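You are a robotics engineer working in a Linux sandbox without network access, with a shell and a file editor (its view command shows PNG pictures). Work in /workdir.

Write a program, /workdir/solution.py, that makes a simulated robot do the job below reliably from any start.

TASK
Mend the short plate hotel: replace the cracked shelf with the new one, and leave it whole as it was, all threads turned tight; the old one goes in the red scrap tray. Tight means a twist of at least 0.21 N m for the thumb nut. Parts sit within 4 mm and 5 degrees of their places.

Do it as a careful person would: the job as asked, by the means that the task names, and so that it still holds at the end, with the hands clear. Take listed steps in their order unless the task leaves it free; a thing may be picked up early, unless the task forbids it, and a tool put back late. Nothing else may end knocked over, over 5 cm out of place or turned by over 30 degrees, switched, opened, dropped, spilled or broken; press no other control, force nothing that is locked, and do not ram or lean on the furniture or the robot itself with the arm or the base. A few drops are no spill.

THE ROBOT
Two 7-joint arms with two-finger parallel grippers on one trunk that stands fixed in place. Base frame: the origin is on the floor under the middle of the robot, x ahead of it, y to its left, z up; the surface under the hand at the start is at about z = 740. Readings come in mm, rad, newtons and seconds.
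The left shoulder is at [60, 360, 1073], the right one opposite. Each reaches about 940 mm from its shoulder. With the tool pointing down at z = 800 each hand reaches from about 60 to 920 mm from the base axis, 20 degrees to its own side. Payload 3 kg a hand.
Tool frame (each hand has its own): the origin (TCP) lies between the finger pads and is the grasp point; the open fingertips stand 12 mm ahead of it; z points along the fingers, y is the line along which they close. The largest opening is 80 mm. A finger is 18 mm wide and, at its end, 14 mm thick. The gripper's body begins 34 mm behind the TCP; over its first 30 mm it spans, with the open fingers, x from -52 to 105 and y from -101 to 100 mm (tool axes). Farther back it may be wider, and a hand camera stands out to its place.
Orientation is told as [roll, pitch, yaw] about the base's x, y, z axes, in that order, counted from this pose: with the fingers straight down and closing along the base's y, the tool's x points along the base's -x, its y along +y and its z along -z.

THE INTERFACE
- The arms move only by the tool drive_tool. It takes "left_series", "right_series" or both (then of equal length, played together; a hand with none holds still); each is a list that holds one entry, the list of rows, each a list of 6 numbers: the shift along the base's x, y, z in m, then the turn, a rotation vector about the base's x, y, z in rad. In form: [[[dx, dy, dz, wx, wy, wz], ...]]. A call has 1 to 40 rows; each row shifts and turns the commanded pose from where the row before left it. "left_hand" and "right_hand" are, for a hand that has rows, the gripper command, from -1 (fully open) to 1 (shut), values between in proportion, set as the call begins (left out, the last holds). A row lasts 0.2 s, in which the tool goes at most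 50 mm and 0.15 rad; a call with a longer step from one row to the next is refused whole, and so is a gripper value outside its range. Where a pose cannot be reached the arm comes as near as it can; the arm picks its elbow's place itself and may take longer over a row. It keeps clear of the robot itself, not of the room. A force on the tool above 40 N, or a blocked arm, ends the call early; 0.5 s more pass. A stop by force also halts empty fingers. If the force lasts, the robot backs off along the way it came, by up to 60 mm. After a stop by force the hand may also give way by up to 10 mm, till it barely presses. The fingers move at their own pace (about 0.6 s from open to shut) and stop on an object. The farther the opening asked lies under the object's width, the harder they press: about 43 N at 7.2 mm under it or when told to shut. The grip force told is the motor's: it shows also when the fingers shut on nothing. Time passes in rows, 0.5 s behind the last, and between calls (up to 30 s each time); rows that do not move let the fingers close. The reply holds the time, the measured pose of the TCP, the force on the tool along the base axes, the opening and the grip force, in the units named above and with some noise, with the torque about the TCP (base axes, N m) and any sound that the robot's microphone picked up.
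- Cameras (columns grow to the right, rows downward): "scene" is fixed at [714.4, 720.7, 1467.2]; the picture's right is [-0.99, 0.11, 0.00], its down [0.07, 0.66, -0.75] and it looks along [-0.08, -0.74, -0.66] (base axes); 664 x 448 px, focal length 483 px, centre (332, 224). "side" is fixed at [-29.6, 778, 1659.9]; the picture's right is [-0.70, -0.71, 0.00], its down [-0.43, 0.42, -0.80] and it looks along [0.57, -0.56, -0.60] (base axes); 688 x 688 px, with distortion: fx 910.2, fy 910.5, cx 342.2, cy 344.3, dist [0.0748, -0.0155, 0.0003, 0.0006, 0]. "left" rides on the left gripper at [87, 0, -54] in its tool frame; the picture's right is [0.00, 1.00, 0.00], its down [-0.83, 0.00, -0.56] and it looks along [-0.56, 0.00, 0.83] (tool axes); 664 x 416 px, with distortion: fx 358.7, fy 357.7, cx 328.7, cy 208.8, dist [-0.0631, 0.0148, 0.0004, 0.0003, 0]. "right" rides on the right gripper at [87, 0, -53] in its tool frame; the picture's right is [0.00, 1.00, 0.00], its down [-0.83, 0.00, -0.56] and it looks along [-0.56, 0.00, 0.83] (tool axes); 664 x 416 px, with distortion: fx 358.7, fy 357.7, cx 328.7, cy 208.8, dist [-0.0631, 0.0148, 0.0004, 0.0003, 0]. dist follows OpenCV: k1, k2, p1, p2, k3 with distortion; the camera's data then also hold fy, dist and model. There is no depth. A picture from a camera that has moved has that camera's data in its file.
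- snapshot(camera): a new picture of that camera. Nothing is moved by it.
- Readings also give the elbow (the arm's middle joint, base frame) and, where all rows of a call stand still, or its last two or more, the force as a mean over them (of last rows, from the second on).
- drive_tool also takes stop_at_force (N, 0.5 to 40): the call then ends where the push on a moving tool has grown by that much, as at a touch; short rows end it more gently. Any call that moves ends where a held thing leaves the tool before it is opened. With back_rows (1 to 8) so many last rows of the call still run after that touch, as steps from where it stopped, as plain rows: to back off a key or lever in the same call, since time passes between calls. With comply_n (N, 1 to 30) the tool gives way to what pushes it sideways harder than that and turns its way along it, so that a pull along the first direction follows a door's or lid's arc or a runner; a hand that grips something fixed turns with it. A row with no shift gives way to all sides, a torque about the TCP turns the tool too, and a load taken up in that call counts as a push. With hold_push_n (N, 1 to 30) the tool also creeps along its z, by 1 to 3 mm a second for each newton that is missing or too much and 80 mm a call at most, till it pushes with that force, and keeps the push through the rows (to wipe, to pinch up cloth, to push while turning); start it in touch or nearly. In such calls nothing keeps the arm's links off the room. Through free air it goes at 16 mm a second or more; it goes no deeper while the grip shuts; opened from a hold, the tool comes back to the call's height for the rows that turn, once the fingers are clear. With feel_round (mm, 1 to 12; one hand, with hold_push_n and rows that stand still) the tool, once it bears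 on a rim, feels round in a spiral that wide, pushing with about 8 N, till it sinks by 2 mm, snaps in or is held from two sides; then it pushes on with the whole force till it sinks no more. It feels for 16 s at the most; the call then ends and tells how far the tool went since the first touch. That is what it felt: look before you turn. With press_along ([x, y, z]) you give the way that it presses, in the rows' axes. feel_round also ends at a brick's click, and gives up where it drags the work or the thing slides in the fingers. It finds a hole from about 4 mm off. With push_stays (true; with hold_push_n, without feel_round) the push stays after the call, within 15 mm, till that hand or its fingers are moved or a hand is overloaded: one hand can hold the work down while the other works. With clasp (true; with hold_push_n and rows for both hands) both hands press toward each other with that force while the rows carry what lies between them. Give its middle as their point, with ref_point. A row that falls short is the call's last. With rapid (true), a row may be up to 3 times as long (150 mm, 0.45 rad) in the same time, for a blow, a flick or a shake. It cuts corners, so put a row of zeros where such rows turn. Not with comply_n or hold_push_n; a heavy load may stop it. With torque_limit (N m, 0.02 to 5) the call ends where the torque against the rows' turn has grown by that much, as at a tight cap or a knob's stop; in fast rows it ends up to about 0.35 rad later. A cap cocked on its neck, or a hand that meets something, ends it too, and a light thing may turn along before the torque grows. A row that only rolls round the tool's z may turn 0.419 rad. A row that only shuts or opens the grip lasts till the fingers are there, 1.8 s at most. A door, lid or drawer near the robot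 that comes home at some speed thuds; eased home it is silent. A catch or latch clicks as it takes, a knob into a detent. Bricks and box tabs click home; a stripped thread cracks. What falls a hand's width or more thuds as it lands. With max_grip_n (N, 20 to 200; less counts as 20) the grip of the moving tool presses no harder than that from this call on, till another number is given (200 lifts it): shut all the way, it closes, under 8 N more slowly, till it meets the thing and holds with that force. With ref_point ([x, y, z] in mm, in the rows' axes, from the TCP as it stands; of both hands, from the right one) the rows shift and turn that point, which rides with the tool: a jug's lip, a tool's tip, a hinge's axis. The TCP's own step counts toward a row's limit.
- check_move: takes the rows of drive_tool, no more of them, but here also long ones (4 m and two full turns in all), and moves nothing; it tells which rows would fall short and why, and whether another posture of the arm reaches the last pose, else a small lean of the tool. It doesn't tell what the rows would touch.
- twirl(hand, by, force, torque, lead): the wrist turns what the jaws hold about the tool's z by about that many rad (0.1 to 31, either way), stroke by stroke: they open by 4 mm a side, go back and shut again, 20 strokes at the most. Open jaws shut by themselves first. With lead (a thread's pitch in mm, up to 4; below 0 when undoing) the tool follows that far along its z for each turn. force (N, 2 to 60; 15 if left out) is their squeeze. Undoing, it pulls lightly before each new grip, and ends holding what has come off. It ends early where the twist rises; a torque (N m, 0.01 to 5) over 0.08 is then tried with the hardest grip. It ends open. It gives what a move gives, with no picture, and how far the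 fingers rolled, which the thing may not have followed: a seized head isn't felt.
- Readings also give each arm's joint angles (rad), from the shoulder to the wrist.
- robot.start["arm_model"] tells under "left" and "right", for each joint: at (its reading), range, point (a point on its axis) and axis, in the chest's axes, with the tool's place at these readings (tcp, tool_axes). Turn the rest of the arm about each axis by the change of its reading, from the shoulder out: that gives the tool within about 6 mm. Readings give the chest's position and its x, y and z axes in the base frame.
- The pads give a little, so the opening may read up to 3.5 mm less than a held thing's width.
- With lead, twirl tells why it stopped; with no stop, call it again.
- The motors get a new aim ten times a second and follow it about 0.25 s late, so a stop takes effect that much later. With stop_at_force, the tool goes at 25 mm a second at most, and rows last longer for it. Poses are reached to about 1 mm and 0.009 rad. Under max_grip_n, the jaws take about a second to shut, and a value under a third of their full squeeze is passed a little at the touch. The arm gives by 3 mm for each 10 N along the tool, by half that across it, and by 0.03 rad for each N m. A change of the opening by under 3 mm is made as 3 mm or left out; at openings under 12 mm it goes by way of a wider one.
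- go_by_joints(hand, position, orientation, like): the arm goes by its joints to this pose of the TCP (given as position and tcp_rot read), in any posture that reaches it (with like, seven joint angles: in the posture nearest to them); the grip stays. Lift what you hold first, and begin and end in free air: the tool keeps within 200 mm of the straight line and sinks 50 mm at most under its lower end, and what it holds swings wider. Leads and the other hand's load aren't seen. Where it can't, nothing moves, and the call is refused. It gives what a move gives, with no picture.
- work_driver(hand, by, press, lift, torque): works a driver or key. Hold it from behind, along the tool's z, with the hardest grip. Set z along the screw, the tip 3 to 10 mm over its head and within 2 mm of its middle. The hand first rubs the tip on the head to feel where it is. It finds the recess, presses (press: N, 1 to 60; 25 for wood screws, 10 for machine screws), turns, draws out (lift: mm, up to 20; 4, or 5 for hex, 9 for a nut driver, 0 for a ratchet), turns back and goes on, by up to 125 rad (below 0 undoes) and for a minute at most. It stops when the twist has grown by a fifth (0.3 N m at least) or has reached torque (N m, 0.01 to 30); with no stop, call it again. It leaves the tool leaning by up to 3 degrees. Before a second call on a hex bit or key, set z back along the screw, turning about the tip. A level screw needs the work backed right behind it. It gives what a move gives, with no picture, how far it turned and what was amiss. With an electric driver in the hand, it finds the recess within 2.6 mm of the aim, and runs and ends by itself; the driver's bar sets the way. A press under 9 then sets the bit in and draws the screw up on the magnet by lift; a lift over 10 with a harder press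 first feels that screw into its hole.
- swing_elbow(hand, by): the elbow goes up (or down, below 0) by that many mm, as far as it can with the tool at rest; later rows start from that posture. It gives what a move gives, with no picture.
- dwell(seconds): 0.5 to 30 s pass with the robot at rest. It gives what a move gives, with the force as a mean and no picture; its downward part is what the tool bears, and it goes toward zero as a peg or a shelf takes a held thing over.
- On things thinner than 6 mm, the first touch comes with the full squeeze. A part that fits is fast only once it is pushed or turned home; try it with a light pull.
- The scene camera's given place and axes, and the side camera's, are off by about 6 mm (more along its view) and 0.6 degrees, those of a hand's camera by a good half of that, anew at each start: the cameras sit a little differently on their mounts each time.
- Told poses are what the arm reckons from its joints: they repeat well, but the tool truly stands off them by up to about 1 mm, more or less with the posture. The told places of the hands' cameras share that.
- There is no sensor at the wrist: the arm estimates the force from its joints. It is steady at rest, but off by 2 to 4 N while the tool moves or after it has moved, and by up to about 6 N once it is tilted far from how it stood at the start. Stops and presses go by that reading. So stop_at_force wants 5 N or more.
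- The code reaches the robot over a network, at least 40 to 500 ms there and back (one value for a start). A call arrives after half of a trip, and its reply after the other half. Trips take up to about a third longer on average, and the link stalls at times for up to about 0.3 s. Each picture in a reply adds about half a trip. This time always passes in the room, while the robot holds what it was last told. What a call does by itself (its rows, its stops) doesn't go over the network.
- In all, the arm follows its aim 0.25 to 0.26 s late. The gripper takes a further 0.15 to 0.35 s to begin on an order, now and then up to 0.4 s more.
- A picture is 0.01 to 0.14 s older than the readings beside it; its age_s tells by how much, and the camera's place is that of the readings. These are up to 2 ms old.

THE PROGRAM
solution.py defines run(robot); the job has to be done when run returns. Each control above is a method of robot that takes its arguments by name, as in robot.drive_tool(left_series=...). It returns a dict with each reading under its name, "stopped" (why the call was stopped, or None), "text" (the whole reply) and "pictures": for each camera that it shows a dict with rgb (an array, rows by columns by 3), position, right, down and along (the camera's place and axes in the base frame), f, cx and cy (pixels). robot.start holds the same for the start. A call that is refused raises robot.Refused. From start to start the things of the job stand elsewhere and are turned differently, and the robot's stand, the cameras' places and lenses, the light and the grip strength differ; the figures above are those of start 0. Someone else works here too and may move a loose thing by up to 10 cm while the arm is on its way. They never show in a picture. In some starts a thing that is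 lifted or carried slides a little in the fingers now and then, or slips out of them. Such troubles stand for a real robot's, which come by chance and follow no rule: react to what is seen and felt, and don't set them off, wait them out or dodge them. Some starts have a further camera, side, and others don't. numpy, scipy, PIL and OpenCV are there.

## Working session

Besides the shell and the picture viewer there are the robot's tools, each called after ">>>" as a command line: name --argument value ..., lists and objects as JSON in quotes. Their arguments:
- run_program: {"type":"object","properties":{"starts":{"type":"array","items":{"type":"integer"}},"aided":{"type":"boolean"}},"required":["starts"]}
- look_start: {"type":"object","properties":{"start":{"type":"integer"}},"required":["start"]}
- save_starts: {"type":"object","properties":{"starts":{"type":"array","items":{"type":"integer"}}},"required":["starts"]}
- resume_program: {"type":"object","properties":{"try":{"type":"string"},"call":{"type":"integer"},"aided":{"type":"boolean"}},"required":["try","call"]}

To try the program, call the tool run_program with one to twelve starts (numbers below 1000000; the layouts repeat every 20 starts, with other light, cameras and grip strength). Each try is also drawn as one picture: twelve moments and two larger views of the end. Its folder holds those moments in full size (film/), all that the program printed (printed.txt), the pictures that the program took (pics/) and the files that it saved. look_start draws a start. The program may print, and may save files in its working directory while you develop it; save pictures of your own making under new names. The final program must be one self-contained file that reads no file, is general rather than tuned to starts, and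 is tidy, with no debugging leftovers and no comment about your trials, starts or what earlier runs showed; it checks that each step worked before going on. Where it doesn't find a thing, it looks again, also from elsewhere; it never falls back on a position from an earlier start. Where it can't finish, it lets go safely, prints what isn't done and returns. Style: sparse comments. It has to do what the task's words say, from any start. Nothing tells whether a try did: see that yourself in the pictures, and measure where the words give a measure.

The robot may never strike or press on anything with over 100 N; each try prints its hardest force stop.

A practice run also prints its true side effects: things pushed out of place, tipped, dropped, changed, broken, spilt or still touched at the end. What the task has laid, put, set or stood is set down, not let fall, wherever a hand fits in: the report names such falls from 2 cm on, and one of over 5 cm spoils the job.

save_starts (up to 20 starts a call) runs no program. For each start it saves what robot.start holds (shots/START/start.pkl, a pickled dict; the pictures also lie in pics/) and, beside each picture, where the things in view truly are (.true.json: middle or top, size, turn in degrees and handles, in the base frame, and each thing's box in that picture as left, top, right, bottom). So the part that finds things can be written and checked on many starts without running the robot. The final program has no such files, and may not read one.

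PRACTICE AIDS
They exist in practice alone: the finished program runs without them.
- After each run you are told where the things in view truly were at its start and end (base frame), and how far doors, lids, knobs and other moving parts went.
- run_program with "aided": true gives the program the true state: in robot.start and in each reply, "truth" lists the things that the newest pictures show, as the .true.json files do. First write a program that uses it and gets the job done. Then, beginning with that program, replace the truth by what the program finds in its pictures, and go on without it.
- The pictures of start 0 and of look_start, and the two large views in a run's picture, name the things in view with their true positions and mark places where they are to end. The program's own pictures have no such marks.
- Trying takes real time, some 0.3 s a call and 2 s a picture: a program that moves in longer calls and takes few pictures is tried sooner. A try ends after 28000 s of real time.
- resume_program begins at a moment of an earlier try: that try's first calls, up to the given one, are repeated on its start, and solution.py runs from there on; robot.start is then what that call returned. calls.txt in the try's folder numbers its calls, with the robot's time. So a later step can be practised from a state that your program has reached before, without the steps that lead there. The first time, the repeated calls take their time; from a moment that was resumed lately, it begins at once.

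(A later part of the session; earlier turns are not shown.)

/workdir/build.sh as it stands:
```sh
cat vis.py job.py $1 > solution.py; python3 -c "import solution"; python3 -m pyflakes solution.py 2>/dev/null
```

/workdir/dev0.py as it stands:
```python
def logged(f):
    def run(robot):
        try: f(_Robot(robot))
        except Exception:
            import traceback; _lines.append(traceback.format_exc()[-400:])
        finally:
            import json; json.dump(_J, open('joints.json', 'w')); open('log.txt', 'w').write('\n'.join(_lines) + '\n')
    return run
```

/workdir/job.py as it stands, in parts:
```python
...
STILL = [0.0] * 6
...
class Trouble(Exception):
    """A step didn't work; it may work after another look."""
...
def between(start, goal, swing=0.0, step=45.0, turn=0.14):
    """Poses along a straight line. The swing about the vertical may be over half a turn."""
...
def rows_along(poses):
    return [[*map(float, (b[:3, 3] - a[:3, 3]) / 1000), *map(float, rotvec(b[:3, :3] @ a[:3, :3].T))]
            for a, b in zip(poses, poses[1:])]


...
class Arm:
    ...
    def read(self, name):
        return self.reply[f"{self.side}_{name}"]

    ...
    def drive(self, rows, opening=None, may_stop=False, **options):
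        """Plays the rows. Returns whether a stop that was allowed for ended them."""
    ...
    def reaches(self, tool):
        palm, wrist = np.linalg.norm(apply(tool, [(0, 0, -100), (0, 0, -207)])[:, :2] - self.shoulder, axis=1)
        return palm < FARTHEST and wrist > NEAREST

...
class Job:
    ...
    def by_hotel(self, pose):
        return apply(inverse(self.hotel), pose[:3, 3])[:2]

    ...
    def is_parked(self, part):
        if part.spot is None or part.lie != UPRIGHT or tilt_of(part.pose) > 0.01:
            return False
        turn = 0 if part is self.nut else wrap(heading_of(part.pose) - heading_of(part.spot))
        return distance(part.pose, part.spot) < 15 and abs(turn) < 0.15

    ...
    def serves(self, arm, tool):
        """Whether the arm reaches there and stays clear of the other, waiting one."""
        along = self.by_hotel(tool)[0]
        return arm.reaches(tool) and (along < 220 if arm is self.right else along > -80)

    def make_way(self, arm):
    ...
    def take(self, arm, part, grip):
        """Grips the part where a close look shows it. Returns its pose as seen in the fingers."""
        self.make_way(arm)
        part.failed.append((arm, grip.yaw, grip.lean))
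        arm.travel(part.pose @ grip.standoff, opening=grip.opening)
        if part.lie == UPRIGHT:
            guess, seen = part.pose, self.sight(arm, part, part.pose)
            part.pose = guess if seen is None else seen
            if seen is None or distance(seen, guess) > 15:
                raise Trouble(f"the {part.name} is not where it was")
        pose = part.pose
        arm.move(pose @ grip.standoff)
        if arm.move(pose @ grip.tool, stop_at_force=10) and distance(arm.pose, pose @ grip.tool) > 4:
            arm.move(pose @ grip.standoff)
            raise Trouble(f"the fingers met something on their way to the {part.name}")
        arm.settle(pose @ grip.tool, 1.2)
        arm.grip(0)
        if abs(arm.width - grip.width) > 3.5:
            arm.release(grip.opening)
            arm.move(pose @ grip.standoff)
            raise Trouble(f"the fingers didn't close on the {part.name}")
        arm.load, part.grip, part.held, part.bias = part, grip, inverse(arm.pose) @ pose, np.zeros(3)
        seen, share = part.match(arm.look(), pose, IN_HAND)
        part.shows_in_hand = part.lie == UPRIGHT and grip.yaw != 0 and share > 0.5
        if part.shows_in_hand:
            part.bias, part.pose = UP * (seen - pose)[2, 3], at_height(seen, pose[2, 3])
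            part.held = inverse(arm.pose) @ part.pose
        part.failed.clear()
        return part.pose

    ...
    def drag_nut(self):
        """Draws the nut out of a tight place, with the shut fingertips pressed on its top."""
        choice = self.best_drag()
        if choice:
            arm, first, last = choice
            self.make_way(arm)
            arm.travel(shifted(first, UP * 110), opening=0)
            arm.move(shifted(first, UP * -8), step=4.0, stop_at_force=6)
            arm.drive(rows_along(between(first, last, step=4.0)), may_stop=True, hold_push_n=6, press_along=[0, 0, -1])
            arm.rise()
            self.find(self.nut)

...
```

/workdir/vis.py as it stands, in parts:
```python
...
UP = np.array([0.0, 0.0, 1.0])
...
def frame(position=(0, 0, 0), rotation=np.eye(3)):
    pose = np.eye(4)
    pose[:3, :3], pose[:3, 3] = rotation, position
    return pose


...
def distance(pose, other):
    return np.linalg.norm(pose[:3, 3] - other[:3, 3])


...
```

```bash
cd /workdir; n=$(grep -n "DROP 0" runs/031_start0/log.txt | cut -d: -f1); sed -n "$n,\$p" runs/031_start0/log.txt | sed -e "s/999999*//g; s/000000*//g" | cut -c1-190 | head -150
```

```text
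DROP 0 [-23.3  37.2] 186
    r 256 drive [ 637.4 -127.   936.6] y-0.01 F[0.8, 0.9, 0.3] M0.04 w46.2 q0.2,0.2,0.46 e-310 _hand=-0.15 ['heard: thud']
Trying to recover: dropped.
> let_go
    r 257 drive [ 637.4 -127.1  975.3] y-0.01 F[1.0, 0.3, 0.4] M0.07 w46.2 q0.1,0.3,0.45 e-313  
> find thumb nut
    r 259 drive [ 546.7 -171.7  973.7] y0.00 F[0.9, 0.7, 1.3] M0.12 w79.9 q0.1,0.3,0.38 e-329 _hand=-1.0 
      T thumb nut [636.0, -127.0, 759.0] 87.0 0
    r 260 drive [637.  -82.1 974.7] y0.00 F[0.7, 0.8, 0.2] M-0.02 w79.9 q0.2,0.3,0.53 e-299 _hand=-1.0 
  = find_near True lie 0 [ 636.  -125.1  750. ] h90.0 t0.0
FOUND 0 [-21.5  38.6] 10
> remove_nut
> park thumb nut
    r 263 drive [ 413.9 -173.8 1070.3] y-0.00 F[0.0, 1.1, 1.0] M0.18 w79.9 q0.2,0.3,0.35 e-350 _hand=-1.0 
  = choose_spot thumb nut [-295.  112.] hotel [ 674.7 -103.6  865. ] h90.0 t0.0 mount [ 1.7  0.6 -2.5]
> relocate thumb nut 
  = choose_spot thumb nut [-10. 180.] hotel [ 674.7 -103.6  865. ] h90.0 t0.0 mount [ 1.7  0.6 -2.5]
> drag_nut
  = best_drag left [ 630.2 -126.7  784. ] yaw 0.26 tilt 0.68
    r 276 drive [ 655.  -333.5 1070.5] y0.00 F[1.3, 0.8, 0.5] M0.08 w79.9 q-0.0,0.1,0.05 e-357  
    l 279 drive [ 630.7 -127.4  975.2] y0.26 F[1.1, -0.3, 0.6] M-0.05 w0.0 q0.6,0.2,1.68 e201 _hand=1.0 
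    l 281 drive [ 629.9 -126.6  893.4] y0.26 F[0.9, 1.1, 1.1] M-0.04 w0.0 q0.7,0.2,1.80 e183 _hand=1.0 
    l 287 drive [ 630.3 -127.2  784. ] y0.26 F[0.6, 0.0, 1.3] M-0.09 w0.0 q0.7,0.1,1.93 e158 force=6 ['stopped in row 30 (left hand): F changed by as much as was asked; the ']
    l 291 drive [ 582.1 -139.   771.7] y0.26 F[1.3, -0.3, 0.3] M0.16 w0.0 q0.8,0.1,2.03 e147 ush_n=6 along=[0, 0, -1] 
    l 292 drive [ 581.9 -138.9  974.5] y0.26 F[1.0, 0.6, 1.3] M-0.08 w0.0 q0.7,0.2,1.75 e198  
> find thumb nut
    l 296 drive [ 543.8  455.9 1070. ] y-0.00 F[-0.9, 0.9, -0.9] M0.17 w0.0 q0.1,-0.3,-0.16 e380  
    r 298 drive [ 545.3 -169.6  974.2] y0.00 F[0.1, 1.7, 0.7] M-0.11 w79.9 q0.2,0.2,0.39 e-327 _hand=-1.0 
      T thumb nut [609.0, -120.0, 751.0] 95.0 11
    r 300 drive [636.2 -80.5 974.1] y-0.00 F[0.5, 1.4, 1.3] M0.14 w79.9 q0.2,0.2,0.52 e-295 _hand=-1.0 
  = find_near True lie 0 [ 607.9 -118.8  740. ] h90.0 t0.0
  = best_grip left [ 0.  0. 17.] yaw 4.97 lean -0.2 open 53
> take left thumb nut 
    r 304 drive [ 653.8 -333.8 1070.9] y-0.01 F[0.6, 0.3, 0.1] M0.03 w79.9 q-0.0,0.1,0.06 e-358  
    l 308 drive [ 608.4 -118.6  975. ] y0.26 F[0.4, -0.1, 0.7] M0.04 w52.9 q0.6,0.1,1.18 e204 _hand=-0.32 
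    l 310 drive [ 607.8 -118.8  802.2] y0.26 F[1.0, 0.5, 0.9] M-0.16 w52.9 q0.7,0.1,1.25 e172 _hand=-0.32 
  = match thumb nut [ 608.9 -116.2  741.7] h90.0 t0.5 share 0.36 moved [ 2.6 -1.   1.7]
  = match thumb nut [ 609.  -116.1  741.6] h90.0 t0.6 share 0.36 moved [ 2.6 -1.1  1.6]
Trying to recover: the thumb nut is not where it was.
> let_go
    l 312 drive [ 608.3 -118.7  975.1] y0.26 F[0.2, 0.5, 1.8] M0.11 w52.9 q0.7,0.1,1.17 e203  
> find thumb nut
    l 316 drive [ 543.8  457.3 1069.8] y0.00 F[0.1, 1.2, 0.3] M0.01 w52.9 q0.1,-0.2,-0.16 e379  
    r 318 drive [ 518.4 -163.5  973.8] y0.00 F[1.4, 0.8, 1.2] M0.23 w79.9 q0.2,0.3,0.41 e-328 _hand=-1.0 
    r 319 drive [608.4 -74.  974.6] y-0.00 F[1.1, 1.1, 0.5] M0.07 w79.9 q0.2,0.3,0.55 e-299 _hand=-1.0 
  = find_near True lie 0 [ 607.9 -118.9  740. ] h90.0 t0.0
FOUND 0 [-15.3  66.8] 0
> remove_nut
> park thumb nut
    r 322 drive [ 413.5 -173.7 1069.7] y-0.00 F[0.4, 1.1, 0.7] M0.24 w79.9 q0.2,0.2,0.37 e-352 _hand=-1.0 
  = choose_spot thumb nut [-295.  112.] hotel [ 674.7 -103.6  865. ] h90.0 t0.0 mount [ 1.7  0.6 -2.5]
> relocate thumb nut 
  = choose_spot thumb nut [-10. 180.] hotel [ 674.7 -103.6  865. ] h90.0 t0.0 mount [ 1.7  0.6 -2.5]
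  = best_grip left [ 0.  0. 17.] yaw 4.97 lean -0.2 open 53
  = best_grip left [ 0.  0. 17.] yaw 4.97 lean -0.2 open 53
> take left thumb nut 
    r 335 drive [ 655.8 -332.2 1069.6] y0.01 F[1.4, 0.4, 1.6] M0.24 w79.9 q0.0,0.0,0.04 e-356  
    l 338 drive [ 608.  -119.4  973.8] y0.25 F[-0.2, 1.0, 0.0] M0.05 w52.9 q0.6,0.2,1.17 e205 _hand=-0.32 
    l 340 drive [ 608.1 -119.7  802.7] y0.27 F[1.0, 0.4, 1.0] M0.05 w52.9 q0.7,0.1,1.27 e173 _hand=-0.32 
  = match thumb nut [ 608.8 -116.2  741.8] h90.0 t0.4 share 0.35 moved [ 2.7 -0.9  1.8]
  = match thumb nut [ 608.8 -116.2  741.7] h90.0 t0.3 share 0.35 moved [ 2.7 -0.9  1.7]
Trying to recover: the thumb nut is not where it was.
> let_go
    l 342 drive [ 608.3 -119.3  974.3] y0.27 F[0.5, 0.5, 0.3] M0.02 w52.9 q0.6,0.1,1.18 e203  
> find thumb nut
    l 346 drive [ 543.8  456.5 1069.5] y-0.00 F[1.3, 0.1, 0.5] M-0.04 w52.9 q0.0,-0.2,-0.17 e378  
    r 348 drive [ 517.7 -164.6  974.6] y0.00 F[1.4, 0.8, 0.3] M-0.08 w79.9 q0.2,0.2,0.39 e-329 _hand=-1.0 
    r 350 drive [607.6 -73.5 974.4] y-0.01 F[0.9, 1.7, 1.6] M0.09 w79.9 q0.3,0.2,0.55 e-296 _hand=-1.0 
  = find_near True lie 0 [ 607.7 -119.1  740. ] h90.0 t0.0
FOUND 0 [-15.5  67. ] 0
> remove_nut
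> park thumb nut
    r 352 drive [ 413.9 -173.7 1070. ] y0.00 F[2.4, 0.4, -0.1] M0.00 w79.9 q0.2,0.2,0.37 e-355 _hand=-1.0 
  = choose_spot thumb nut [-295.  112.] hotel [ 674.7 -103.6  865. ] h90.0 t0.0 mount [ 1.7  0.6 -2.5]
> relocate thumb nut 
  = choose_spot thumb nut [-10. 180.] hotel [ 674.7 -103.6  865. ] h90.0 t0.0 mount [ 1.7  0.6 -2.5]
  = best_grip left [ 0.  0. 17.] yaw 1.57 lean 0.75 open 53
  = best_grip left [ 0.  0. 17.] yaw 1.57 lean 0.75 open 53
> take left thumb nut 
    r 365 drive [ 654.4 -333.9 1069.9] y-0.00 F[1.4, 1.4, 0.6] M0.07 w79.9 q0.0,0.0,0.04 e-355  
    l 371 drive [ 608.3 -120.7  974.2] y3.14 F[-0.6, 1.7, 0.3] M-0.19 w52.9 q0.7,0.1,-1.50 e214 _hand=-0.32 
    l 373 drive [ 606.9 -119.   802. ] y-3.14 F[-0.1, 1.9, 1.6] M-0.05 w52.9 q0.8,-0.0,-1.12 e163 _hand=-0.32 
  = match thumb nut [ 608.  -121.2  737.8] h90.0 t0.3 share 0.58 moved [-2.1 -0.4 -2.2]
    l 374 drive [ 608.4 -121.7  802.5] y-3.14 F[0.2, 1.7, 1.0] M-0.06 w52.9 q0.8,-0.0,-1.13 e163  
    l 377 drive [ 607.7 -121.1  756.7] y-3.14 F[0.9, 0.8, 1.7] M-0.01 w52.9 q0.8,-0.0,-1.04 e151 force=10 
    l 379 drive [ 608.2 -121.   757.1] y-3.14 F[1.5, 1.9, 1.7] M-0.11 w31.1 q0.8,-0.0,-1.06 e152 _hand=1.0 
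    l 380 drive [ 608.2 -121.   757.1] y-3.14 F[1.5, 1.8, 1.8] M-0.11 w31.1 q0.8,-0.0,-1.06 e152 _hand=1.0 
      T thumb nut [610.0, -121.0, 752.0] 95.0 12
  = match thumb nut [ 610.8 -123.1  739.9] h89.9 t9.1 share 0.68 moved [-1.9 -2.7 -0.1]
> carry left 
  = route -19,64,186,90 -10,180,186,-146
    l 385 drive [ 608.1 -121.1  776.7] y-3.14 F[-0.2, 0.7, -0.7] M-0.18 w31.1 q0.8,-0.0,-1.09 e157 force=20 
    l 388 drive [ 610.7 -121.8  944.3] y3.14 F[0.6, 1.1, -0.7] M-0.06 w31.1 q0.6,0.2,-1.70 e215  
    l 392 drive [ 494.1 -113.8  945. ] y-0.97 F[-0.4, -0.2, 0.6] M0.04 w31.1 q0.8,0.1,-0.10 e147  
      T thumb nut [494.0, -114.0, 939.0] -140.0 3
  = match thumb nut [ 495.4 -113.   925.2] h-145.6 t1.6 share 0.55 moved [-0.1 -0.1 -2.4]
  = measure_load slid [ -2.2  -3.2  -2.4 -10.9   1.8  -0. ]
    l 394 drive [ 492.5 -113.9  794.4] y-0.97 F[0.6, 0.2, -1.0] M0.26 w31.1 q0.8,0.1,-0.08 e134  
    l 398 drive [ 492.8 -114.   755.8] y-0.97 F[-0.3, 0.4, 2.2] M0.28 w31.1 q0.8,0.1,-0.08 e129 force=6 ['stopped in row 15 (left hand): F changed by as much as was asked; the ']
      T thumb nut [493.0, -114.0, 750.0] -140.0 2
  = match thumb nut [ 494.1 -113.   737.9] h-145.6 t0.4 share 0.61 moved [ 0.  -0.6  1.9]
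  = measure_load slid [ -2.1  -3.4  -0.5 -10.8   1.2   0. ]
> leave left  
    l 399 drive [ 492.8 -114.1  756.1] y-0.97 F[-0.8, 0.1, 2.4] M0.26 w52.9 q0.8,0.1,-0.08 e129 _hand=-0.32 
    l 400 drive [ 492.8 -114.1  756.1] y-0.97 F[-0.7, 0.2, 2.5] M0.27 w52.9 q0.8,0.1,-0.08 e129 _hand=-0.32 
    l 402 drive [ 492.8 -113.8  800.5] y-0.97 F[0.5, -0.8, 0.8] M0.08 w52.9 q0.8,0.1,-0.08 e135  
      T thumb nut [492.0, -114.0, 749.0] -140.0 0
  = match thumb nut [ 494.  -113.2  734.6] h-145.6 t0.5 share 0.76 moved [ 0.2 -0.8 -5.4]
  = best_grip right [ 0.  0. 17.] yaw 1.57 lean 0 open 53
> take right thumb nut 
    l 404 drive [ 493.1 -113.9  972.4] y-0.97 F[0.6, 0.5, -0.3] M0.21 w52.9 q0.8,0.1,-0.09 e153  
    l 407 drive [ 560.1  260.1 1070. ] y-0.01 F[1.3, -0.6, 0.7] M0.22 w52.9 q0.4,-0.2,0.20 e356  
    l 409 go_by [ 560.   259.8 1070.1] y0.00 F[0.1, -0.7, 0.6] M0.25 w52.9 q0.2,-0.1,0.20 e352 ition=[560.0, 260.0, 1070.0] ation=[0.0, 0.0, 0.0] like=[0.2, -0.1, 0.0, 2.2, 0.0, 1.1, 0.2] 
    l 410 drive [ 544.3  456.9 1069.9] y-0.00 F[1.1, 0.1, 1.0] M-0.05 w52.9 q0.1,-0.3,-0.16 e379  
    r 413 drive [ 494.2 -113.5  974.5] y-0.97 F[1.3, -0.1, 1.7] M0.25 w52.9 q0.3,0.2,1.48 e-320 _hand=-0.32 
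    r 415 drive [ 494.2 -113.6  802.6] y-0.97 F[0.5, 1.7, -0.4] M0.08 w52.9 q0.3,0.2,1.61 e-284 _hand=-0.32 
  = match thumb nut [ 492.4 -114.6  737.9] h-145.6 t0.7 share 0.84 moved [ 2.2  0.2 -2.1]
    r 416 drive [ 493.2 -114.8  801.9] y-0.97 F[0.8, 2.2, 0.4] M0.12 w52.9 q0.3,0.2,1.61 e-284  
    r 419 drive [ 491.7 -114.6  756.8] y-0.98 F[1.1, 1.6, 1.0] M0.01 w52.9 q0.4,0.1,1.64 e-270 force=10 
    r 421 drive [ 491.7 -114.7  756.8] y-0.98 F[1.2, 1.6, 0.9] M0.01 w31.1 q0.4,0.1,1.64 e-270 _hand=1.0 
    r 422 drive [ 491.7 -114.7  756.8] y-0.98 F[1.2, 1.6, 0.9] M0.01 w31.1 q0.4,0.1,1.64 e-270 _hand=1.0 
      T thumb nut [492.0, -114.0, 750.0] -140.0 0
  = match thumb nut [ 492.8 -114.7  739. ] h-145.6 t1.1 share 0.68 moved [-0.3  0.3 -1. ]
> carry right 
  = route -11,182,20,-146 -295,112,20,-90 -295,112,20,-90
    r 424 drive [ 491.5 -114.6  776.7] y-0.98 F[0.4, 2.0, -0.2] M-0.07 w31.1 q0.4,0.1,1.62 e-276 force=20 
    r 425 go_by [ 491.5 -114.3  776.7] y-0.98 F[1.3, 1.7, 0.4] M-0.17 w31.1 q0.2,0.3,1.75 e-297 ition=[491.5, -114.6, 776.7] ation=[-0.003, 0.004, -0.979] like=[0.14316880862917394, 0.473168
    r 428 drive [ 543.1 -323.8  776.7] y-0.27 F[0.5, 1.0, -0.1] M0.19 w31.1 q-0.4,0.4,0.70 e-408  
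    r 430 go_by [ 543.8 -324.3  776.6] y-0.27 F[0.7, 1.1, -0.5] M0.21 w31.1 q-0.1,0.2,0.53 e-374 ition=[543.1, -323.8, 776.7] ation=[-0.009, 0.011, -0.269] like=[-0.15298736830405485, 0.4361
    r 431 drive [ 557.1 -380.6  776.6] y-0.08 F[0.3, 0.8, 0.4] M0.27 w31.1 q-0.3,0.2,0.25 e-403  
    r 432 go_by [ 557.2 -380.5  777.1] y-0.08 F[0.5, 1.0, 0.3] M0.14 w31.1 q-0.1,0.0,0.08 e-372 ition=[557.1, -380.6, 776.6] ation=[-0.007, 0.014, -0.08] like=[-0.06956890828125396, 0.447531
    r 433 drive [ 561.7 -399.7  776.8] y-0.02 F[0.5, 1.2, 0.3] M-0.04 w31.1 q-0.1,0.0,-0.01 e-382  
      T thumb nut [561.0, -400.0, 770.0] -85.0 1
  = match thumb nut [ 562.9 -399.8  759.4] h-90.5 t0.8 share 0.73 moved [0.9 0.8 0.4]
  = measure_load slid [-0.1  1.5  0.6  1.5  0.8  0.4]
    r 435 drive [ 561.9 -398.9  776.8] y-0.01 F[-0.2, 1.6, 0.2] M0.07 w31.1 q-0.1,0.0,-0.02 e-382  
    r 437 drive [ 562.3 -398.9  757. ] y-0.01 F[1.6, 1.1, 0.6] M0.02 w31.1 q-0.1,0.0,-0.01 e-383 force=6 ['stopped in row 9 : F changed by as much as was asked; the commanded po']
  = match thumb nut [ 563.8 -398.4  739. ] h-90.0 t0.8 share 0.81 moved [-0.6  0.4 -0.5]
  = measure_load slid [-0.7  1.9  0.1  2.   0.2  0.4]
> leave right  
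    r 439 drive [ 562.3 -398.8  757. ] y-0.01 F[1.6, 1.2, 0.8] M0.03 w52.9 q-0.1,0.0,-0.01 e-383 _hand=-0.32 
    r 440 drive [ 562.3 -398.9  757. ] y-0.01 F[1.7, 1.2, 0.8] M0.02 w52.9 q-0.1,0.0,-0.01 e-383 _hand=-0.32 
    r 441 drive [ 562.  -398.6  801.8] y-0.01 F[1.1, 0.8, 0.4] M0.00 w52.9 q-0.1,0.0,-0.02 e-380  
  = match thumb nut [ 562.9 -398.3  738.2] h-90.0 t1.0 share 0.86 moved [-0.4  0.2 -1.8]
> take right thumb nut 
    r 443 drive [ 562.7 -398.3  800.6] y0.00 F[2.3, 1.0, 0.0] M-0.01 w58.1 q-0.1,0.0,-0.04 e-381 _hand=-0.45 
  = match thumb nut [ 563.  -398.2  738.4] h90.0 t1.0 share 0.86 moved [ 0.1 -0.  -1.6]
    r 444 drive [ 562.8 -398.3  799.5] y0.00 F[2.4, 0.9, 0.0] M-0.06 w58.1 q-0.1,0.0,-0.04 e-381  
    r 447 drive [ 563.7 -398.2  754.6] y0.00 F[0.3, 0.9, 0.2] M-0.01 w58.1 q-0.1,0.0,-0.03 e-384 force=10 
    r 449 drive [ 563.8 -398.5  754.7] y0.00 F[0.9, 2.0, 0.9] M0.09 w31.1 q-0.1,0.0,-0.04 e-385 _hand=1.0 
```

```bash
cd /workdir; n=$(grep -n "DROP 1" runs/031_start0/log.txt | cut -d: -f1); sed -n "$n,\$p" runs/031_start0/log.txt | sed -e "s/999999*//g; s/000000*//g" | cut -c1-150 | head -42; for s in 2 4; do n=$(grep -n "DROP 1" runs/031_start$s/log.txt | cut -d: -f1); sed -n "$n,\$p" runs/031_start$s/log.txt | grep -E "best_|match|  T |FOUND" | cut -c1-150 | head -12; done
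```

```text
DROP 1 [-40.9  65.4] 186
    r 457 drive [ 609.7 -145.1  937.6] y-0.00 F[0.8, 1.6, 0.6] M0.00 w45.9 q0.1,0.2,0.44 e-316 _hand=-0.15 ['heard: thud']
Trying to recover: dropped.
> let_go
    r 458 drive [ 609.8 -145.2  974.1] y-0.00 F[0.5, 0.6, 0.9] M0.00 w45.9 q0.1,0.2,0.43 e-319  
> find thumb nut
    r 460 drive [ 519.2 -189.2  974.3] y0.00 F[1.0, 1.6, 0.3] M0.27 w79.9 q0.1,0.2,0.35 e-333 _hand=-1.0 
      T thumb nut [607.0, -147.0, 749.0] -84.0 0
    r 461 drive [610.4 -98.5 974.5] y-0.00 F[1.7, 0.4, 0.8] M0.07 w79.9 q0.2,0.3,0.51 e-307 _hand=-1.0 
  = find_near True lie 0 [ 607.5 -145.8  740. ] h90.0 t0.0
FOUND 0 [-42.2  67.2] 0
> remove_nut
> park thumb nut
    r 464 drive [ 413.6 -174.  1070.1] y0.00 F[0.5, 1.5, 0.6] M0.06 w79.9 q0.2,0.3,0.36 e-350 _hand=-1.0 
  = choose_spot thumb nut [-295.  112.] hotel [ 674.7 -103.6  865. ] h90.0 t0.0 mount [ 1.7  0.6 -2.5]
> relocate thumb nut 
  = choose_spot thumb nut [-10. 180.] hotel [ 674.7 -103.6  865. ] h90.0 t0.0 mount [ 1.7  0.6 -2.5]
  = best_grip left [ 0.  0. 23.] yaw 2.88 lean 0.4 open 53
  = best_grip left [ 0.  0. 23.] yaw 2.88 lean 0.4 open 53
> take left thumb nut 
    r 480 drive [ 654.8 -334.2 1070.4] y0.00 F[1.7, 2.0, 1.0] M0.17 w79.9 q-0.0,0.1,0.04 e-357  
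    l 483 drive [ 602.7 -106.8  980.3] y-1.72 F[1.2, 1.1, 1.5] M0.00 w52.9 q0.7,0.2,-0.77 e177 _hand=-0.32 
Trying to recover: the left arm fell short.
> let_go
> find thumb nut
    l 487 drive [ 543.7  456.4 1070.1] y-0.00 F[0.2, 0.8, 0.7] M0.10 w52.9 q0.1,-0.2,-0.16 e378  
    r 489 drive [ 516.8 -190.4  974.6] y-0.00 F[1.3, 1.6, 2.0] M0.16 w79.9 q0.2,0.2,0.35 e-334 _hand=-1.0 
    r 491 drive [ 608.2 -100.3  973.9] y-0.00 F[1.1, 1.0, 0.9] M0.14 w79.9 q0.2,0.2,0.50 e-305 _hand=-1.0 
  = find_near True lie 0 [ 607.1 -145.7  740. ] h90.0 t0.0
FOUND 0 [-42.1  67.6] 0
> remove_nut
> park thumb nut
    r 493 drive [ 413.3 -173.5 1070.1] y0.01 F[1.4, -0.4, 0.0] M0.19 w79.9 q0.2,0.2,0.36 e-355 _hand=-1.0 
  = choose_spot thumb nut [-295.  112.] hotel [ 674.7 -103.6  865. ] h90.0 t0.0 mount [ 1.7  0.6 -2.5]
> relocate thumb nut 
  = choose_spot thumb nut [-10. 180.] hotel [ 674.7 -103.6  865. ] h90.0 t0.0 mount [ 1.7  0.6 -2.5]
  = best_grip left [ 0.  0. 23.] yaw 3.14 lean 0.4 open 53
  = best_grip left [ 0.  0. 23.] yaw 3.14 lean 0.4 open 53
> take left thumb nut 
    r 510 drive [ 654.8 -334.4 1070.5] y0.00 F[1.6, 0.3, 0.3] M0.02 w79.9 q0.0,0.0,0.05 e-355  
    l 514 drive [ 602.  -102.9  980.8] y-1.47 F[1.0, -0.7, 2.2] M0.11 w52.9 q0.7,0.2,-0.59 e168 _hand=-0.32 
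Trying to recover: the left arm fell short.
      T thumb nut [582.0, -131.0, 759.0] 115.0 0
FOUND 0 [-26.3  43.2] 10
  = best_drag left [ 575.8 -132.7  784. ] yaw 0.26 tilt 0.68
      T thumb nut [563.0, -137.0, 754.0] 123.0 38
  = best_grip left [ 0.  0. 17.] yaw 4.97 lean -0.2 open 41
  = match thumb nut [ 568.9 -133.9  739.5] h90.1 t0.7 share 0.34 moved [ 4.8 -7.5 -0.5]
  = match thumb nut [ 569.1 -133.8  739.3] h90.1 t0.7 share 0.34 moved [ 4.9 -7.7 -0.7]
FOUND 0 [-33.8  63.3] 0
  = best_grip left [ 0.  0. 17.] yaw 1.83 lean 0.75 open 41
  = best_grip left [ 0.  0. 17.] yaw 1.83 lean 0.75 open 41
  = match thumb nut [ 563.2 -139.   735.8] h90.1 t0.7 share 0.36 moved [-0.3 -1.6 -4.2]
  = match thumb nut [ 563.2 -139.   735.9] h90.1 t0.7 share 0.36 moved [-0.3 -1.6 -4.1]
      T thumb nut [530.0, -132.0, 759.0] -68.0 0
FOUND 0 [-27.1  45.8] 10
  = best_drag left [ 522.9 -133.7  784. ] yaw 0.26 tilt 0.55
      T thumb nut [512.0, -132.0, 754.0] -54.0 39
  = best_grip left [ 0.  0. 17.] yaw 4.97 lean -0.2 open 41
  = match thumb nut [ 517.6 -128.2  736.4] h90.3 t0.6 share 0.32 moved [ 5.4 -8.  -3.6]
  = match thumb nut [ 517.8 -128.2  736.2] h90.3 t0.6 share 0.32 moved [ 5.5 -8.2 -3.8]
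FOUND 0 [-28.5  65.4] 0
  = best_grip left [ 0.  0. 17.] yaw 1.83 lean 0.75 open 41
  = best_grip left [ 0.  0. 17.] yaw 1.83 lean 0.75 open 41
  = match thumb nut [ 513.  -135.6  735.4] h90.3 t0.9 share 0.35 moved [-2.  -3.8 -4.6]
  = match thumb nut [ 512.9 -135.5  734.8] h90.3 t0.9 share 0.35 moved [-2.  -3.7 -5.2]
```

```bash
cd /workdir; cat t10.py; sh build.sh; python3 t10.py 575 -205 | head -40
```

```text
import pickle, sys, math, time, numpy as np
exec(open('vis.py').read() + open('job.py').read())
class R:
    start = pickle.load(open('shots/4/start.pkl','rb'))
    class Refused(Exception): pass
J = Job(R())
px,py=map(float,sys.argv[1:3])
J.set_hotel(flat((px,py,865), math.pi/2)); J.tray = J.place(-205,-20,744)
goal = J.place(-10,180,740)
for lie,al,out,h in [(0,-24,40,0),(0,-28,45,0),(0,-29,48,0),(0,-15,36,0),(0,0,40,0),(0,-50,50,0),(0,-50,0,0),(2,-90,74,0),(2,-130,117,0),(2,-10,180,0),(1,-10,180,0.6),(1,-10,180,2.2),(1,-10,180,3.7),(1,-55,92,2),(0,-380,150,0),(0,100,80,0),(0,100,70,0),(0,100,-70,0),(0,-400,150,0),(0,-105,30,0),(1,-105,0,0),(0,-60,-50,0)]:
    J.nut.lie=lie; J.nut.pose = J.resting(J.place(al,out,742) @ flat((0,0,0), h)); t=time.time()
    c=J.best_grip(J.nut,goal)
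    d=None if c else J.best_drag()
    print(d and (d[0].side, round(yaw_of(d[1]),2), round(math.pi-tilt_of(d[1]),2)), lie,al,out,h, c and (c[0].side, c[1].tool[:3,3].round(), round(c[1].yaw,2), c[1].lean, c[1].opening), f'{time.time()-t:.1f}s',flush=True)
('left', 0.26, 0.68) 0 -24 40 0 None 6.7s
('left', 0.26, 0.68) 0 -28 45 0 None 6.6s
('left', 0.26, 0.55) 0 -29 48 0 None 7.1s
('left', 0.26, 0.68) 0 -15 36 0 None 7.0s
('left', 0.26, 0.68) 0 0 40 0 None 7.0s
None 0 -50 50 0 ('left', array([ 0.,  0., 23.]), np.float64(3.14), 0.4, 53) 5.2s
None 0 -50 0 0 None 7.4s
None 2 -90 74 0 ('right', array([ 0.,  0., 17.]), np.float64(4.71), 0, 53) 3.0s
None 2 -130 117 0 ('right', array([ 0.,  0., 17.]), np.float64(5.76), -0.4, 53) 0.6s
None 2 -10 180 0 ('right', array([ 0.,  0., 17.]), np.float64(0.26), -0.4, 53) 0.3s
None 1 -10 180 0.6 ('right', array([ 0.,  0., 18.]), 3.14, 0, 53) 0.0s
None 1 -10 180 2.2 ('right', array([ 0.,  0., 18.]), 3.14, 0, 53) 0.0s
None 1 -10 180 3.7 ('right', array([ 0.,  0., 18.]), 3.14, 0, 53) 0.0s
None 1 -55 92 2 ('right', array([ 0.,  0., 18.]), 3.14, 0, 53) 0.1s
None 0 -380 150 0 None 7.5s
('left', 0.52, 0.68) 0 100 80 0 None 7.3s
None 0 100 70 0 None 7.2s
('right', 3.14, 0.68) 0 100 -70 0 None 7.4s
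None 0 -400 150 0 None 7.3s
('right', 2.36, 0.3) 0 -105 30 0 None 7.5s
None 1 -105 0 0 ('right', array([ 0.,  0., 18.]), 0.0, 0, 41) 0.4s
None 0 -60 -50 0 ('right', array([ 0.,  0., 17.]), np.float64(0.0), -0.4, 53) 2.7s
```

```bash
cd /workdir; n=$(grep -n "DROP 1" runs/031_start3/log.txt | cut -d: -f1); sed -n "$n,\$p" runs/031_start3/log.txt | sed -e "s/999999*//g; s/000000*//g" | cut -c1-170 | head -32
```

```text
DROP 1 [-23.9  38.2] 186
    r 428 drive [ 537.7 -229.1  937.2] y0.01 F[-0.6, -0.7, -0.2] M0.21 w46.0 q0.5,-0.2,0.26 e-331 _hand=-0.15 ['heard: thud']
Trying to recover: dropped.
> let_go
    r 429 drive [ 537.6 -229.   974.5] y0.01 F[0.4, -0.8, 1.4] M0.14 w46.0 q0.5,-0.2,0.27 e-341  
> find thumb nut
    r 431 drive [ 560.  -260.6 1070.2] y0.00 F[-0.2, -0.6, 0.6] M-0.02 w46.0 q0.4,-0.2,0.22 e-358  
    r 432 go_by [ 560.6 -259.2 1069.9] y-0.00 F[-0.8, -1.7, 0.6] M-0.08 w46.0 q0.2,-0.0,0.20 e-351 ition=[560.0, -260.0, 1070.0] ation=[0.0, 0.0, 0.0] like=[0.2, -0.1, 0.
    r 434 drive [ 450.1 -274.5  974.4] y0.00 F[-0.6, 0.1, 2.1] M0.13 w80.1 q0.2,-0.0,0.22 e-363 _hand=-1.0 
      T thumb nut [536.0, -229.0, 759.0] 24.0 0
    r 437 drive [ 536.4 -183.8  975. ] y-0.00 F[-0.3, 0.2, 0.4] M0.08 w80.1 q0.3,0.1,0.35 e-330 _hand=-1.0 
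  = find_near True lie 0 [ 536.1 -228.8  750. ] h90.5 t0.0
FOUND 0 [-23.6  38.8] 10
> remove_nut
> park thumb nut
    r 440 drive [ 451.8 -277.2 1069.4] y0.00 F[1.3, -2.9, -0.1] M-0.13 w80.1 q0.2,-0.0,0.14 e-350 _hand=-1.0 
  = choose_spot thumb nut [-295.  112.] hotel [ 574.8 -204.9  865. ] h90.5 t0.0 mount [2.3 1.2 3.2]
> relocate thumb nut 
  = choose_spot thumb nut [-10. 180.] hotel [ 574.8 -204.9  865. ] h90.5 t0.0 mount [2.3 1.2 3.2]
> drag_nut
  = best_drag left [ 530.3 -230.4  784. ] yaw 0.26 tilt 0.68
    r 453 drive [ 557.3 -435.2 1069.8] y0.01 F[-0.3, 0.8, 0.8] M0.15 w80.1 q0.0,-0.2,-0.14 e-373  
    l 457 drive [ 529.2 -230.2  974.4] y0.26 F[3.1, 0.0, 1.9] M-0.18 w0.0 q0.7,0.4,1.81 e162 _hand=1.0 
    l 458 drive [ 530.6 -229.7  894.2] y0.26 F[1.8, 0.5, 1.5] M-0.10 w0.0 q0.8,0.4,1.92 e145 _hand=1.0 
    l 465 drive [ 531.3 -230.6  783.6] y0.26 F[2.6, 0.3, 2.6] M-0.04 w0.0 q0.8,0.3,2.01 e120 force=6 ['stopped in row 31 (left hand): F changed by as much as was asked; t
    l 468 drive [ 483.  -243.3  775.2] y0.26 F[2.0, 0.5, 1.8] M-0.01 w0.0 q0.9,0.3,2.09 e110 ush_n=6 along=[0, 0, -1] 
    l 470 drive [ 483.  -244.2  975.3] y0.26 F[2.6, 0.1, 1.8] M-0.22 w0.0 q0.9,0.3,1.85 e151  
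> find thumb nut
    l 474 drive [ 439.1  353.8 1070.3] y0.01 F[-0.4, 0.3, 2.0] M0.01 w0.0 q0.3,-0.3,0.16 e411  
    r 476 drive [ 450.  -273.4  974.6] y0.00 F[0.9, -2.0, 0.7] M0.21 w80.1 q0.2,0.0,0.20 e-359 _hand=-1.0 
    r 478 drive [ 536.9 -183.6  974.4] y0.00 F[-1.0, -0.9, 0.2] M0.18 w80.1 q0.2,0.1,0.35 e-330 _hand=-1.0 
  = find_near True lie 0 [ 536.2 -229.1  750. ] h90.5 t0.0
```

```bash
cd /workdir; python3 - <<'P'
s=open('job.py').read()
s=s.replace("""            arm.drive(rows_along(between(first, last, step=4.0)), may_stop=True, hold_push_n=6, press_along=[0, 0, -1])
""","""            rows = [STILL] * 5 + rows_along(between(first, last, step=1.5))
            arm.drive(rows, may_stop=True, hold_push_n=7, press_along=[0, 0, -1])
""")
s=s.replace("""        along = self.by_hotel(tool)[0]
        return arm.reaches(tool) and (along < 220 if arm is self.right else along > -80)
""","""        palm, wrist = (self.by_hotel(tool @ frame(UP * -back))[0] for back in (0, 200))
        return arm.reaches(tool) and (palm < 220 if arm is self.right else min(palm, wrist) > -80)
""")
s=s.replace("""            part.pose = guess if seen is None else seen
            if seen is None or distance(seen, guess) > 15:
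                raise Trouble(f"the {part.name} is not where it was")
""","""            part.pose = guess if seen is None else seen
            may_lean = part is self.nut and not self.is_parked(part)
            if seen is None and not may_lean or distance(part.pose, guess) > 15:
                raise Trouble(f"the {part.name} is not where it was")
""")
open('job.py','w').write(s)
P
python3 t10.py 675 -105 | head -8; cat vis.py job.py dev.py dev0.py exp4.py > solution.py; python3 -c "import solution"
```

```text
('left', 0.26, 0.68) 0 -24 40 0 None 7.4s
('left', 0.26, 0.68) 0 -28 45 0 None 7.3s
('left', 0.26, 0.55) 0 -29 48 0 None 7.2s
('left', 0.26, 0.68) 0 -15 36 0 None 7.2s
('left', 0.26, 0.68) 0 0 40 0 None 6.7s
None 0 -50 50 0 ('right', array([ 0.,  0., 23.]), np.float64(6.02), -0.2, 53) 4.8s
None 0 -50 0 0 None 6.6s
None 2 -90 74 0 ('right', array([ 0.,  0., 17.]), np.float64(1.57), 0, 53) 2.7sTraceback (most recent call last):
  File "/workdir/t10.py", line 14, in <module>
    print(d and (d[0].side, round(yaw_of(d[1]),2), round(math.pi-tilt_of(d[1]),2)), lie,al,out,h, c and (c[0].side, c[1].tool[:3,3].round(), round(c[1].yaw,2), c[1].lean, c[1].opening), f'{time.time()-t:.1f}s',flush=True)
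    ~~~~~^^^^^^^^^^^^^^^^^^^^^^^^^^^^^^^^^^^^^^^^^^^^^^^^^^^^^^^^^^^^^^^^^^^^^^^^^^^^^^^^^^^^^^^^^^^^^^^^^^^^^^^^^^^^^^^^^^^^^^^^^^^^^^^^^^^^^^^^^^^^^^^^^^^^^^^^^^^^^^^^^^^^^^^^^^^^^^^^^^^^^^^^^^^^^^^^^^^^^^^^^^^^^^^^^^^^
BrokenPipeError: [Errno 32] Broken pipe
Exception ignored on flushing sys.stdout:
BrokenPipeError: [Errno 32] Broken pipe
```

>>> run_program --starts '[0,2,3,4]' --aided true

```text
start 0: the program ran to its end; ended at 412 s after 106 calls; force stops 0; side effects: none; picture: runs/032_start0/film.png
truly, at the start (base frame, mm): shelf middle [675.0, -21.0, 777.0], turned -90.0 degrees; shelf middle [675.0, -21.0, 812.0], turned -90.0 degrees; new shelf middle [735.0, 245.0, 757.0], turned 100.0 degrees; shelf middle [675.0, -21.0, 882.0], turned -90.0 degrees; thumb nut middle [675.0, -105.0, 910.0], turned -90.0 degrees; cracked shelf middle [675.0, -21.0, 847.0], turned -90.0 degrees; scrap top [695.0, -310.0, 744.0], turned -90.0 degrees; blue well insert middle [640.0, 420.0, 753.0], turned -90.0 degrees; green well insert middle [715.0, 420.0, 753.0], turned -90.0 degrees
truly, at the end (base frame, mm): shelf middle [675.0, -21.0, 777.0], turned -90.0 degrees; shelf middle [675.0, -21.0, 811.0], turned -90.0 degrees; new shelf middle [735.0, 245.0, 757.0], turned 100.0 degrees; shelf middle [675.0, -21.0, 881.0], turned -90.0 degrees; thumb nut middle [643.0, -133.0, 762.0], turned 84.0 degrees; cracked shelf middle [675.0, -21.0, 846.0], turned -90.0 degrees; scrap top [695.0, -310.0, 744.0], turned -90.0 degrees; leaflet middle [926.0, -141.0, 873.0], turned -81.0 degrees; red scrap tray middle [695.0, -310.0, 755.0], turned -90.0 degrees; green well insert middle [640.0, 492.0, 753.0], turned -90.0 degrees; blue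 well insert middle [640.0, 420.0, 753.0], turned -90.0 degrees; yellow well insert middle [640.0, 565.0, 753.0], turned -90.0 degrees; blue well insert middle [715.0, 492.0, 753.0], turned -90.0 degrees; green well insert middle [715.0, 420.0, 753.0], turned -90.0 degrees; yellow well insert middle [715.0, 565.0, 753.0], turned -90.0 degrees; deep lid middle [825.0, 495.0, 764.0], turned -88.0 degrees
DROP 0 [-23.3  37.2] 186
FOUND 0 [-22.   38.8] 10
Trying to recover: no hand can get at the thumb nut.
FOUND 0 [-24.1  35.6] 10
Trying to recover: no hand can get at the thumb nut.
FOUND 0 [-27.7  35.4] 10
Trying to recover: no hand can get at the thumb nut.
FAILED

start 2: the program ran to its end; ended at 477 s after 185 calls; force stops 0; side effects: none; picture: runs/032_start2/film.png
truly, at the start (base frame, mm): shelf middle [625.0, -21.0, 777.0], turned -90.0 degrees; shelf middle [625.0, -21.0, 812.0], turned -90.0 degrees; new shelf middle [613.0, 220.0, 757.0], turned 82.0 degrees; shelf middle [625.0, -21.0, 882.0], turned -90.0 degrees; thumb nut middle [625.0, -105.0, 910.0], turned -90.0 degrees; cracked shelf middle [625.0, -21.0, 847.0], turned -90.0 degrees; scrap top [645.0, -310.0, 744.0], turned -90.0 degrees; red scrap tray middle [645.0, -310.0, 755.0], turned -90.0 degrees
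truly, at the end (base frame, mm): shelf middle [625.0, -21.0, 777.0], turned -90.0 degrees; shelf middle [625.0, -21.0, 811.0], turned -90.0 degrees; new shelf middle [613.0, 220.0, 757.0], turned 82.0 degrees; shelf middle [625.0, -21.0, 881.0], turned -90.0 degrees; thumb nut middle [444.0, -113.0, 755.0], turned 56.0 degrees; cracked shelf middle [625.0, -21.0, 846.0], turned -90.0 degrees; scrap top [645.0, -310.0, 744.0], turned -90.0 degrees; blue well insert middle [590.0, 420.0, 753.0], turned -90.0 degrees; green well insert middle [665.0, 420.0, 753.0], turned -90.0 degrees; red scrap tray middle [645.0, -310.0, 755.0], turned -90.0 degrees; deep lid middle [775.0, 495.0, 764.0], turned -88.0 degrees
DROP 0 [-32.3  51.7] 186
FOUND 1 [  7.6 211.3] 0
DROP 1 [-26.2  42. ] 186
FOUND 0 [-26.3  43.9] 10
Trying to recover: the thumb nut doesn't lie where it was put.
FOUND 0 [-10.2 178.9] 0
natural the thumb nut is not where it was
FOUND 0 [-10.1 179.9] 0
natural the thumb nut is not where it was
FOUND 0 [-10.2 180.1] 0

start 3: the program ran to its end; ended at 635 s after 240 calls; force stops 0; side effects: none; picture: runs/032_start3/film.png
truly, at the start (base frame, mm): shelf middle [575.0, -121.0, 777.0], turned -90.0 degrees; shelf middle [575.0, -121.0, 812.0], turned -90.0 degrees; new shelf middle [530.0, 154.0, 757.0], turned 100.0 degrees; shelf middle [575.0, -121.0, 882.0], turned -90.0 degrees; thumb nut middle [575.0, -205.0, 910.0], turned -90.0 degrees; cracked shelf middle [575.0, -121.0, 847.0], turned -90.0 degrees; scrap top [595.0, -410.0, 744.0], turned -90.0 degrees; red scrap tray middle [595.0, -410.0, 755.0], turned -90.0 degrees
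truly, at the end (base frame, mm): shelf middle [575.0, -121.0, 777.0], turned -90.0 degrees; shelf middle [575.0, -121.0, 811.0], turned -90.0 degrees; new shelf middle [530.0, 154.0, 757.0], turned 100.0 degrees; shelf middle [575.0, -121.0, 881.0], turned -90.0 degrees; thumb nut middle [515.0, -225.0, 758.0], turned 98.0 degrees; cracked shelf middle [575.0, -121.0, 846.0], turned -90.0 degrees; scrap top [595.0, -410.0, 744.0], turned -90.0 degrees; red scrap tray middle [595.0, -410.0, 755.0], turned -90.0 degrees; blue well insert middle [540.0, 320.0, 753.0], turned -90.0 degrees; green well insert middle [540.0, 392.0, 753.0], turned -90.0 degrees; green well insert middle [615.0, 320.0, 753.0], turned -90.0 degrees; blue well insert middle [615.0, 392.0, 753.0], turned -90.0 degrees; yellow well insert middle [615.0, 465.0, 753.0], turned -90.0 degrees; leaflet middle [897.0, -99.0, 873.0], turned -92.0 degrees; deep lid middle [725.0, 395.0, 764.0], turned -88.0 degrees
DROP 0 [-30.9  49.5] 186
FOUND 2 [-72.5  98.3] 0
DROP 1 [-23.9  38.2] 186
FOUND 0 [-24.  39.] 10
Trying to recover: no hand can get at the thumb nut.
FOUND 0 [-22.3  37.7] 10
Trying to recover: no hand can get at the thumb nut.
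FOUND 0 [-21.3  39.2] 10
Trying to recover: no hand can get at the thumb nut.
FAILED

start 4: the program ran to its end; ended at 584 s after 268 calls; force stops 0; side effects: none; picture: runs/032_start4/film.png
truly, at the start (base frame, mm): shelf middle [575.0, -21.0, 777.0], turned -90.0 degrees; shelf middle [575.0, -21.0, 812.0], turned -90.0 degrees; new shelf middle [483.0, 268.0, 757.0], turned -144.0 degrees; shelf middle [575.0, -21.0, 882.0], turned -90.0 degrees; thumb nut middle [575.0, -105.0, 910.0], turned -90.0 degrees; cracked shelf middle [575.0, -21.0, 847.0], turned -90.0 degrees; scrap top [595.0, -310.0, 744.0], turned -90.0 degrees; red scrap tray middle [595.0, -310.0, 755.0], turned -90.0 degrees; blue well insert middle [540.0, 420.0, 753.0], turned -90.0 degrees; green well insert middle [615.0, 420.0, 753.0], turned -90.0 degrees
truly, at the end (base frame, mm): shelf middle [575.0, -21.0, 777.0], turned -90.0 degrees; shelf middle [575.0, -21.0, 811.0], turned -90.0 degrees; new shelf middle [483.0, 268.0, 757.0], turned -144.0 degrees; shelf middle [575.0, -21.0, 881.0], turned -90.0 degrees; thumb nut middle [346.0, -182.0, 749.0], turned 160.0 degrees; cracked shelf middle [575.0, -21.0, 846.0], turned -90.0 degrees; scrap top [595.0, -310.0, 744.0], turned -90.0 degrees; blue well insert middle [540.0, 420.0, 753.0], turned -90.0 degrees; green well insert middle [615.0, 420.0, 753.0], turned -90.0 degrees; green well insert middle [540.0, 492.0, 753.0], turned -90.0 degrees; blue well insert middle [615.0, 492.0, 753.0], turned -90.0 degrees; deep lid middle [725.0, 495.0, 764.0], turned -88.0 degrees; yellow well insert middle [540.0, 565.0, 753.0], turned -90.0 degrees; yellow well insert middle [615.0, 565.0, 753.0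], turned -90.0 degrees; red scrap tray middle [595.0, -310.0, 755.0], turned -90.0 degrees
DROP 0 [-30.6  48.9] 186
FOUND 1 [-32.1  68.6] 0
natural the thumb nut slipped out of the fingers
FOUND 2 [-229.6   83.5] 0
Trying to recover: the thumb nut slipped out of the fingers.
Trying to recover: the thumb nut is not to be seen.
Trying to recover: the thumb nut is not to be seen.
FAILED
```

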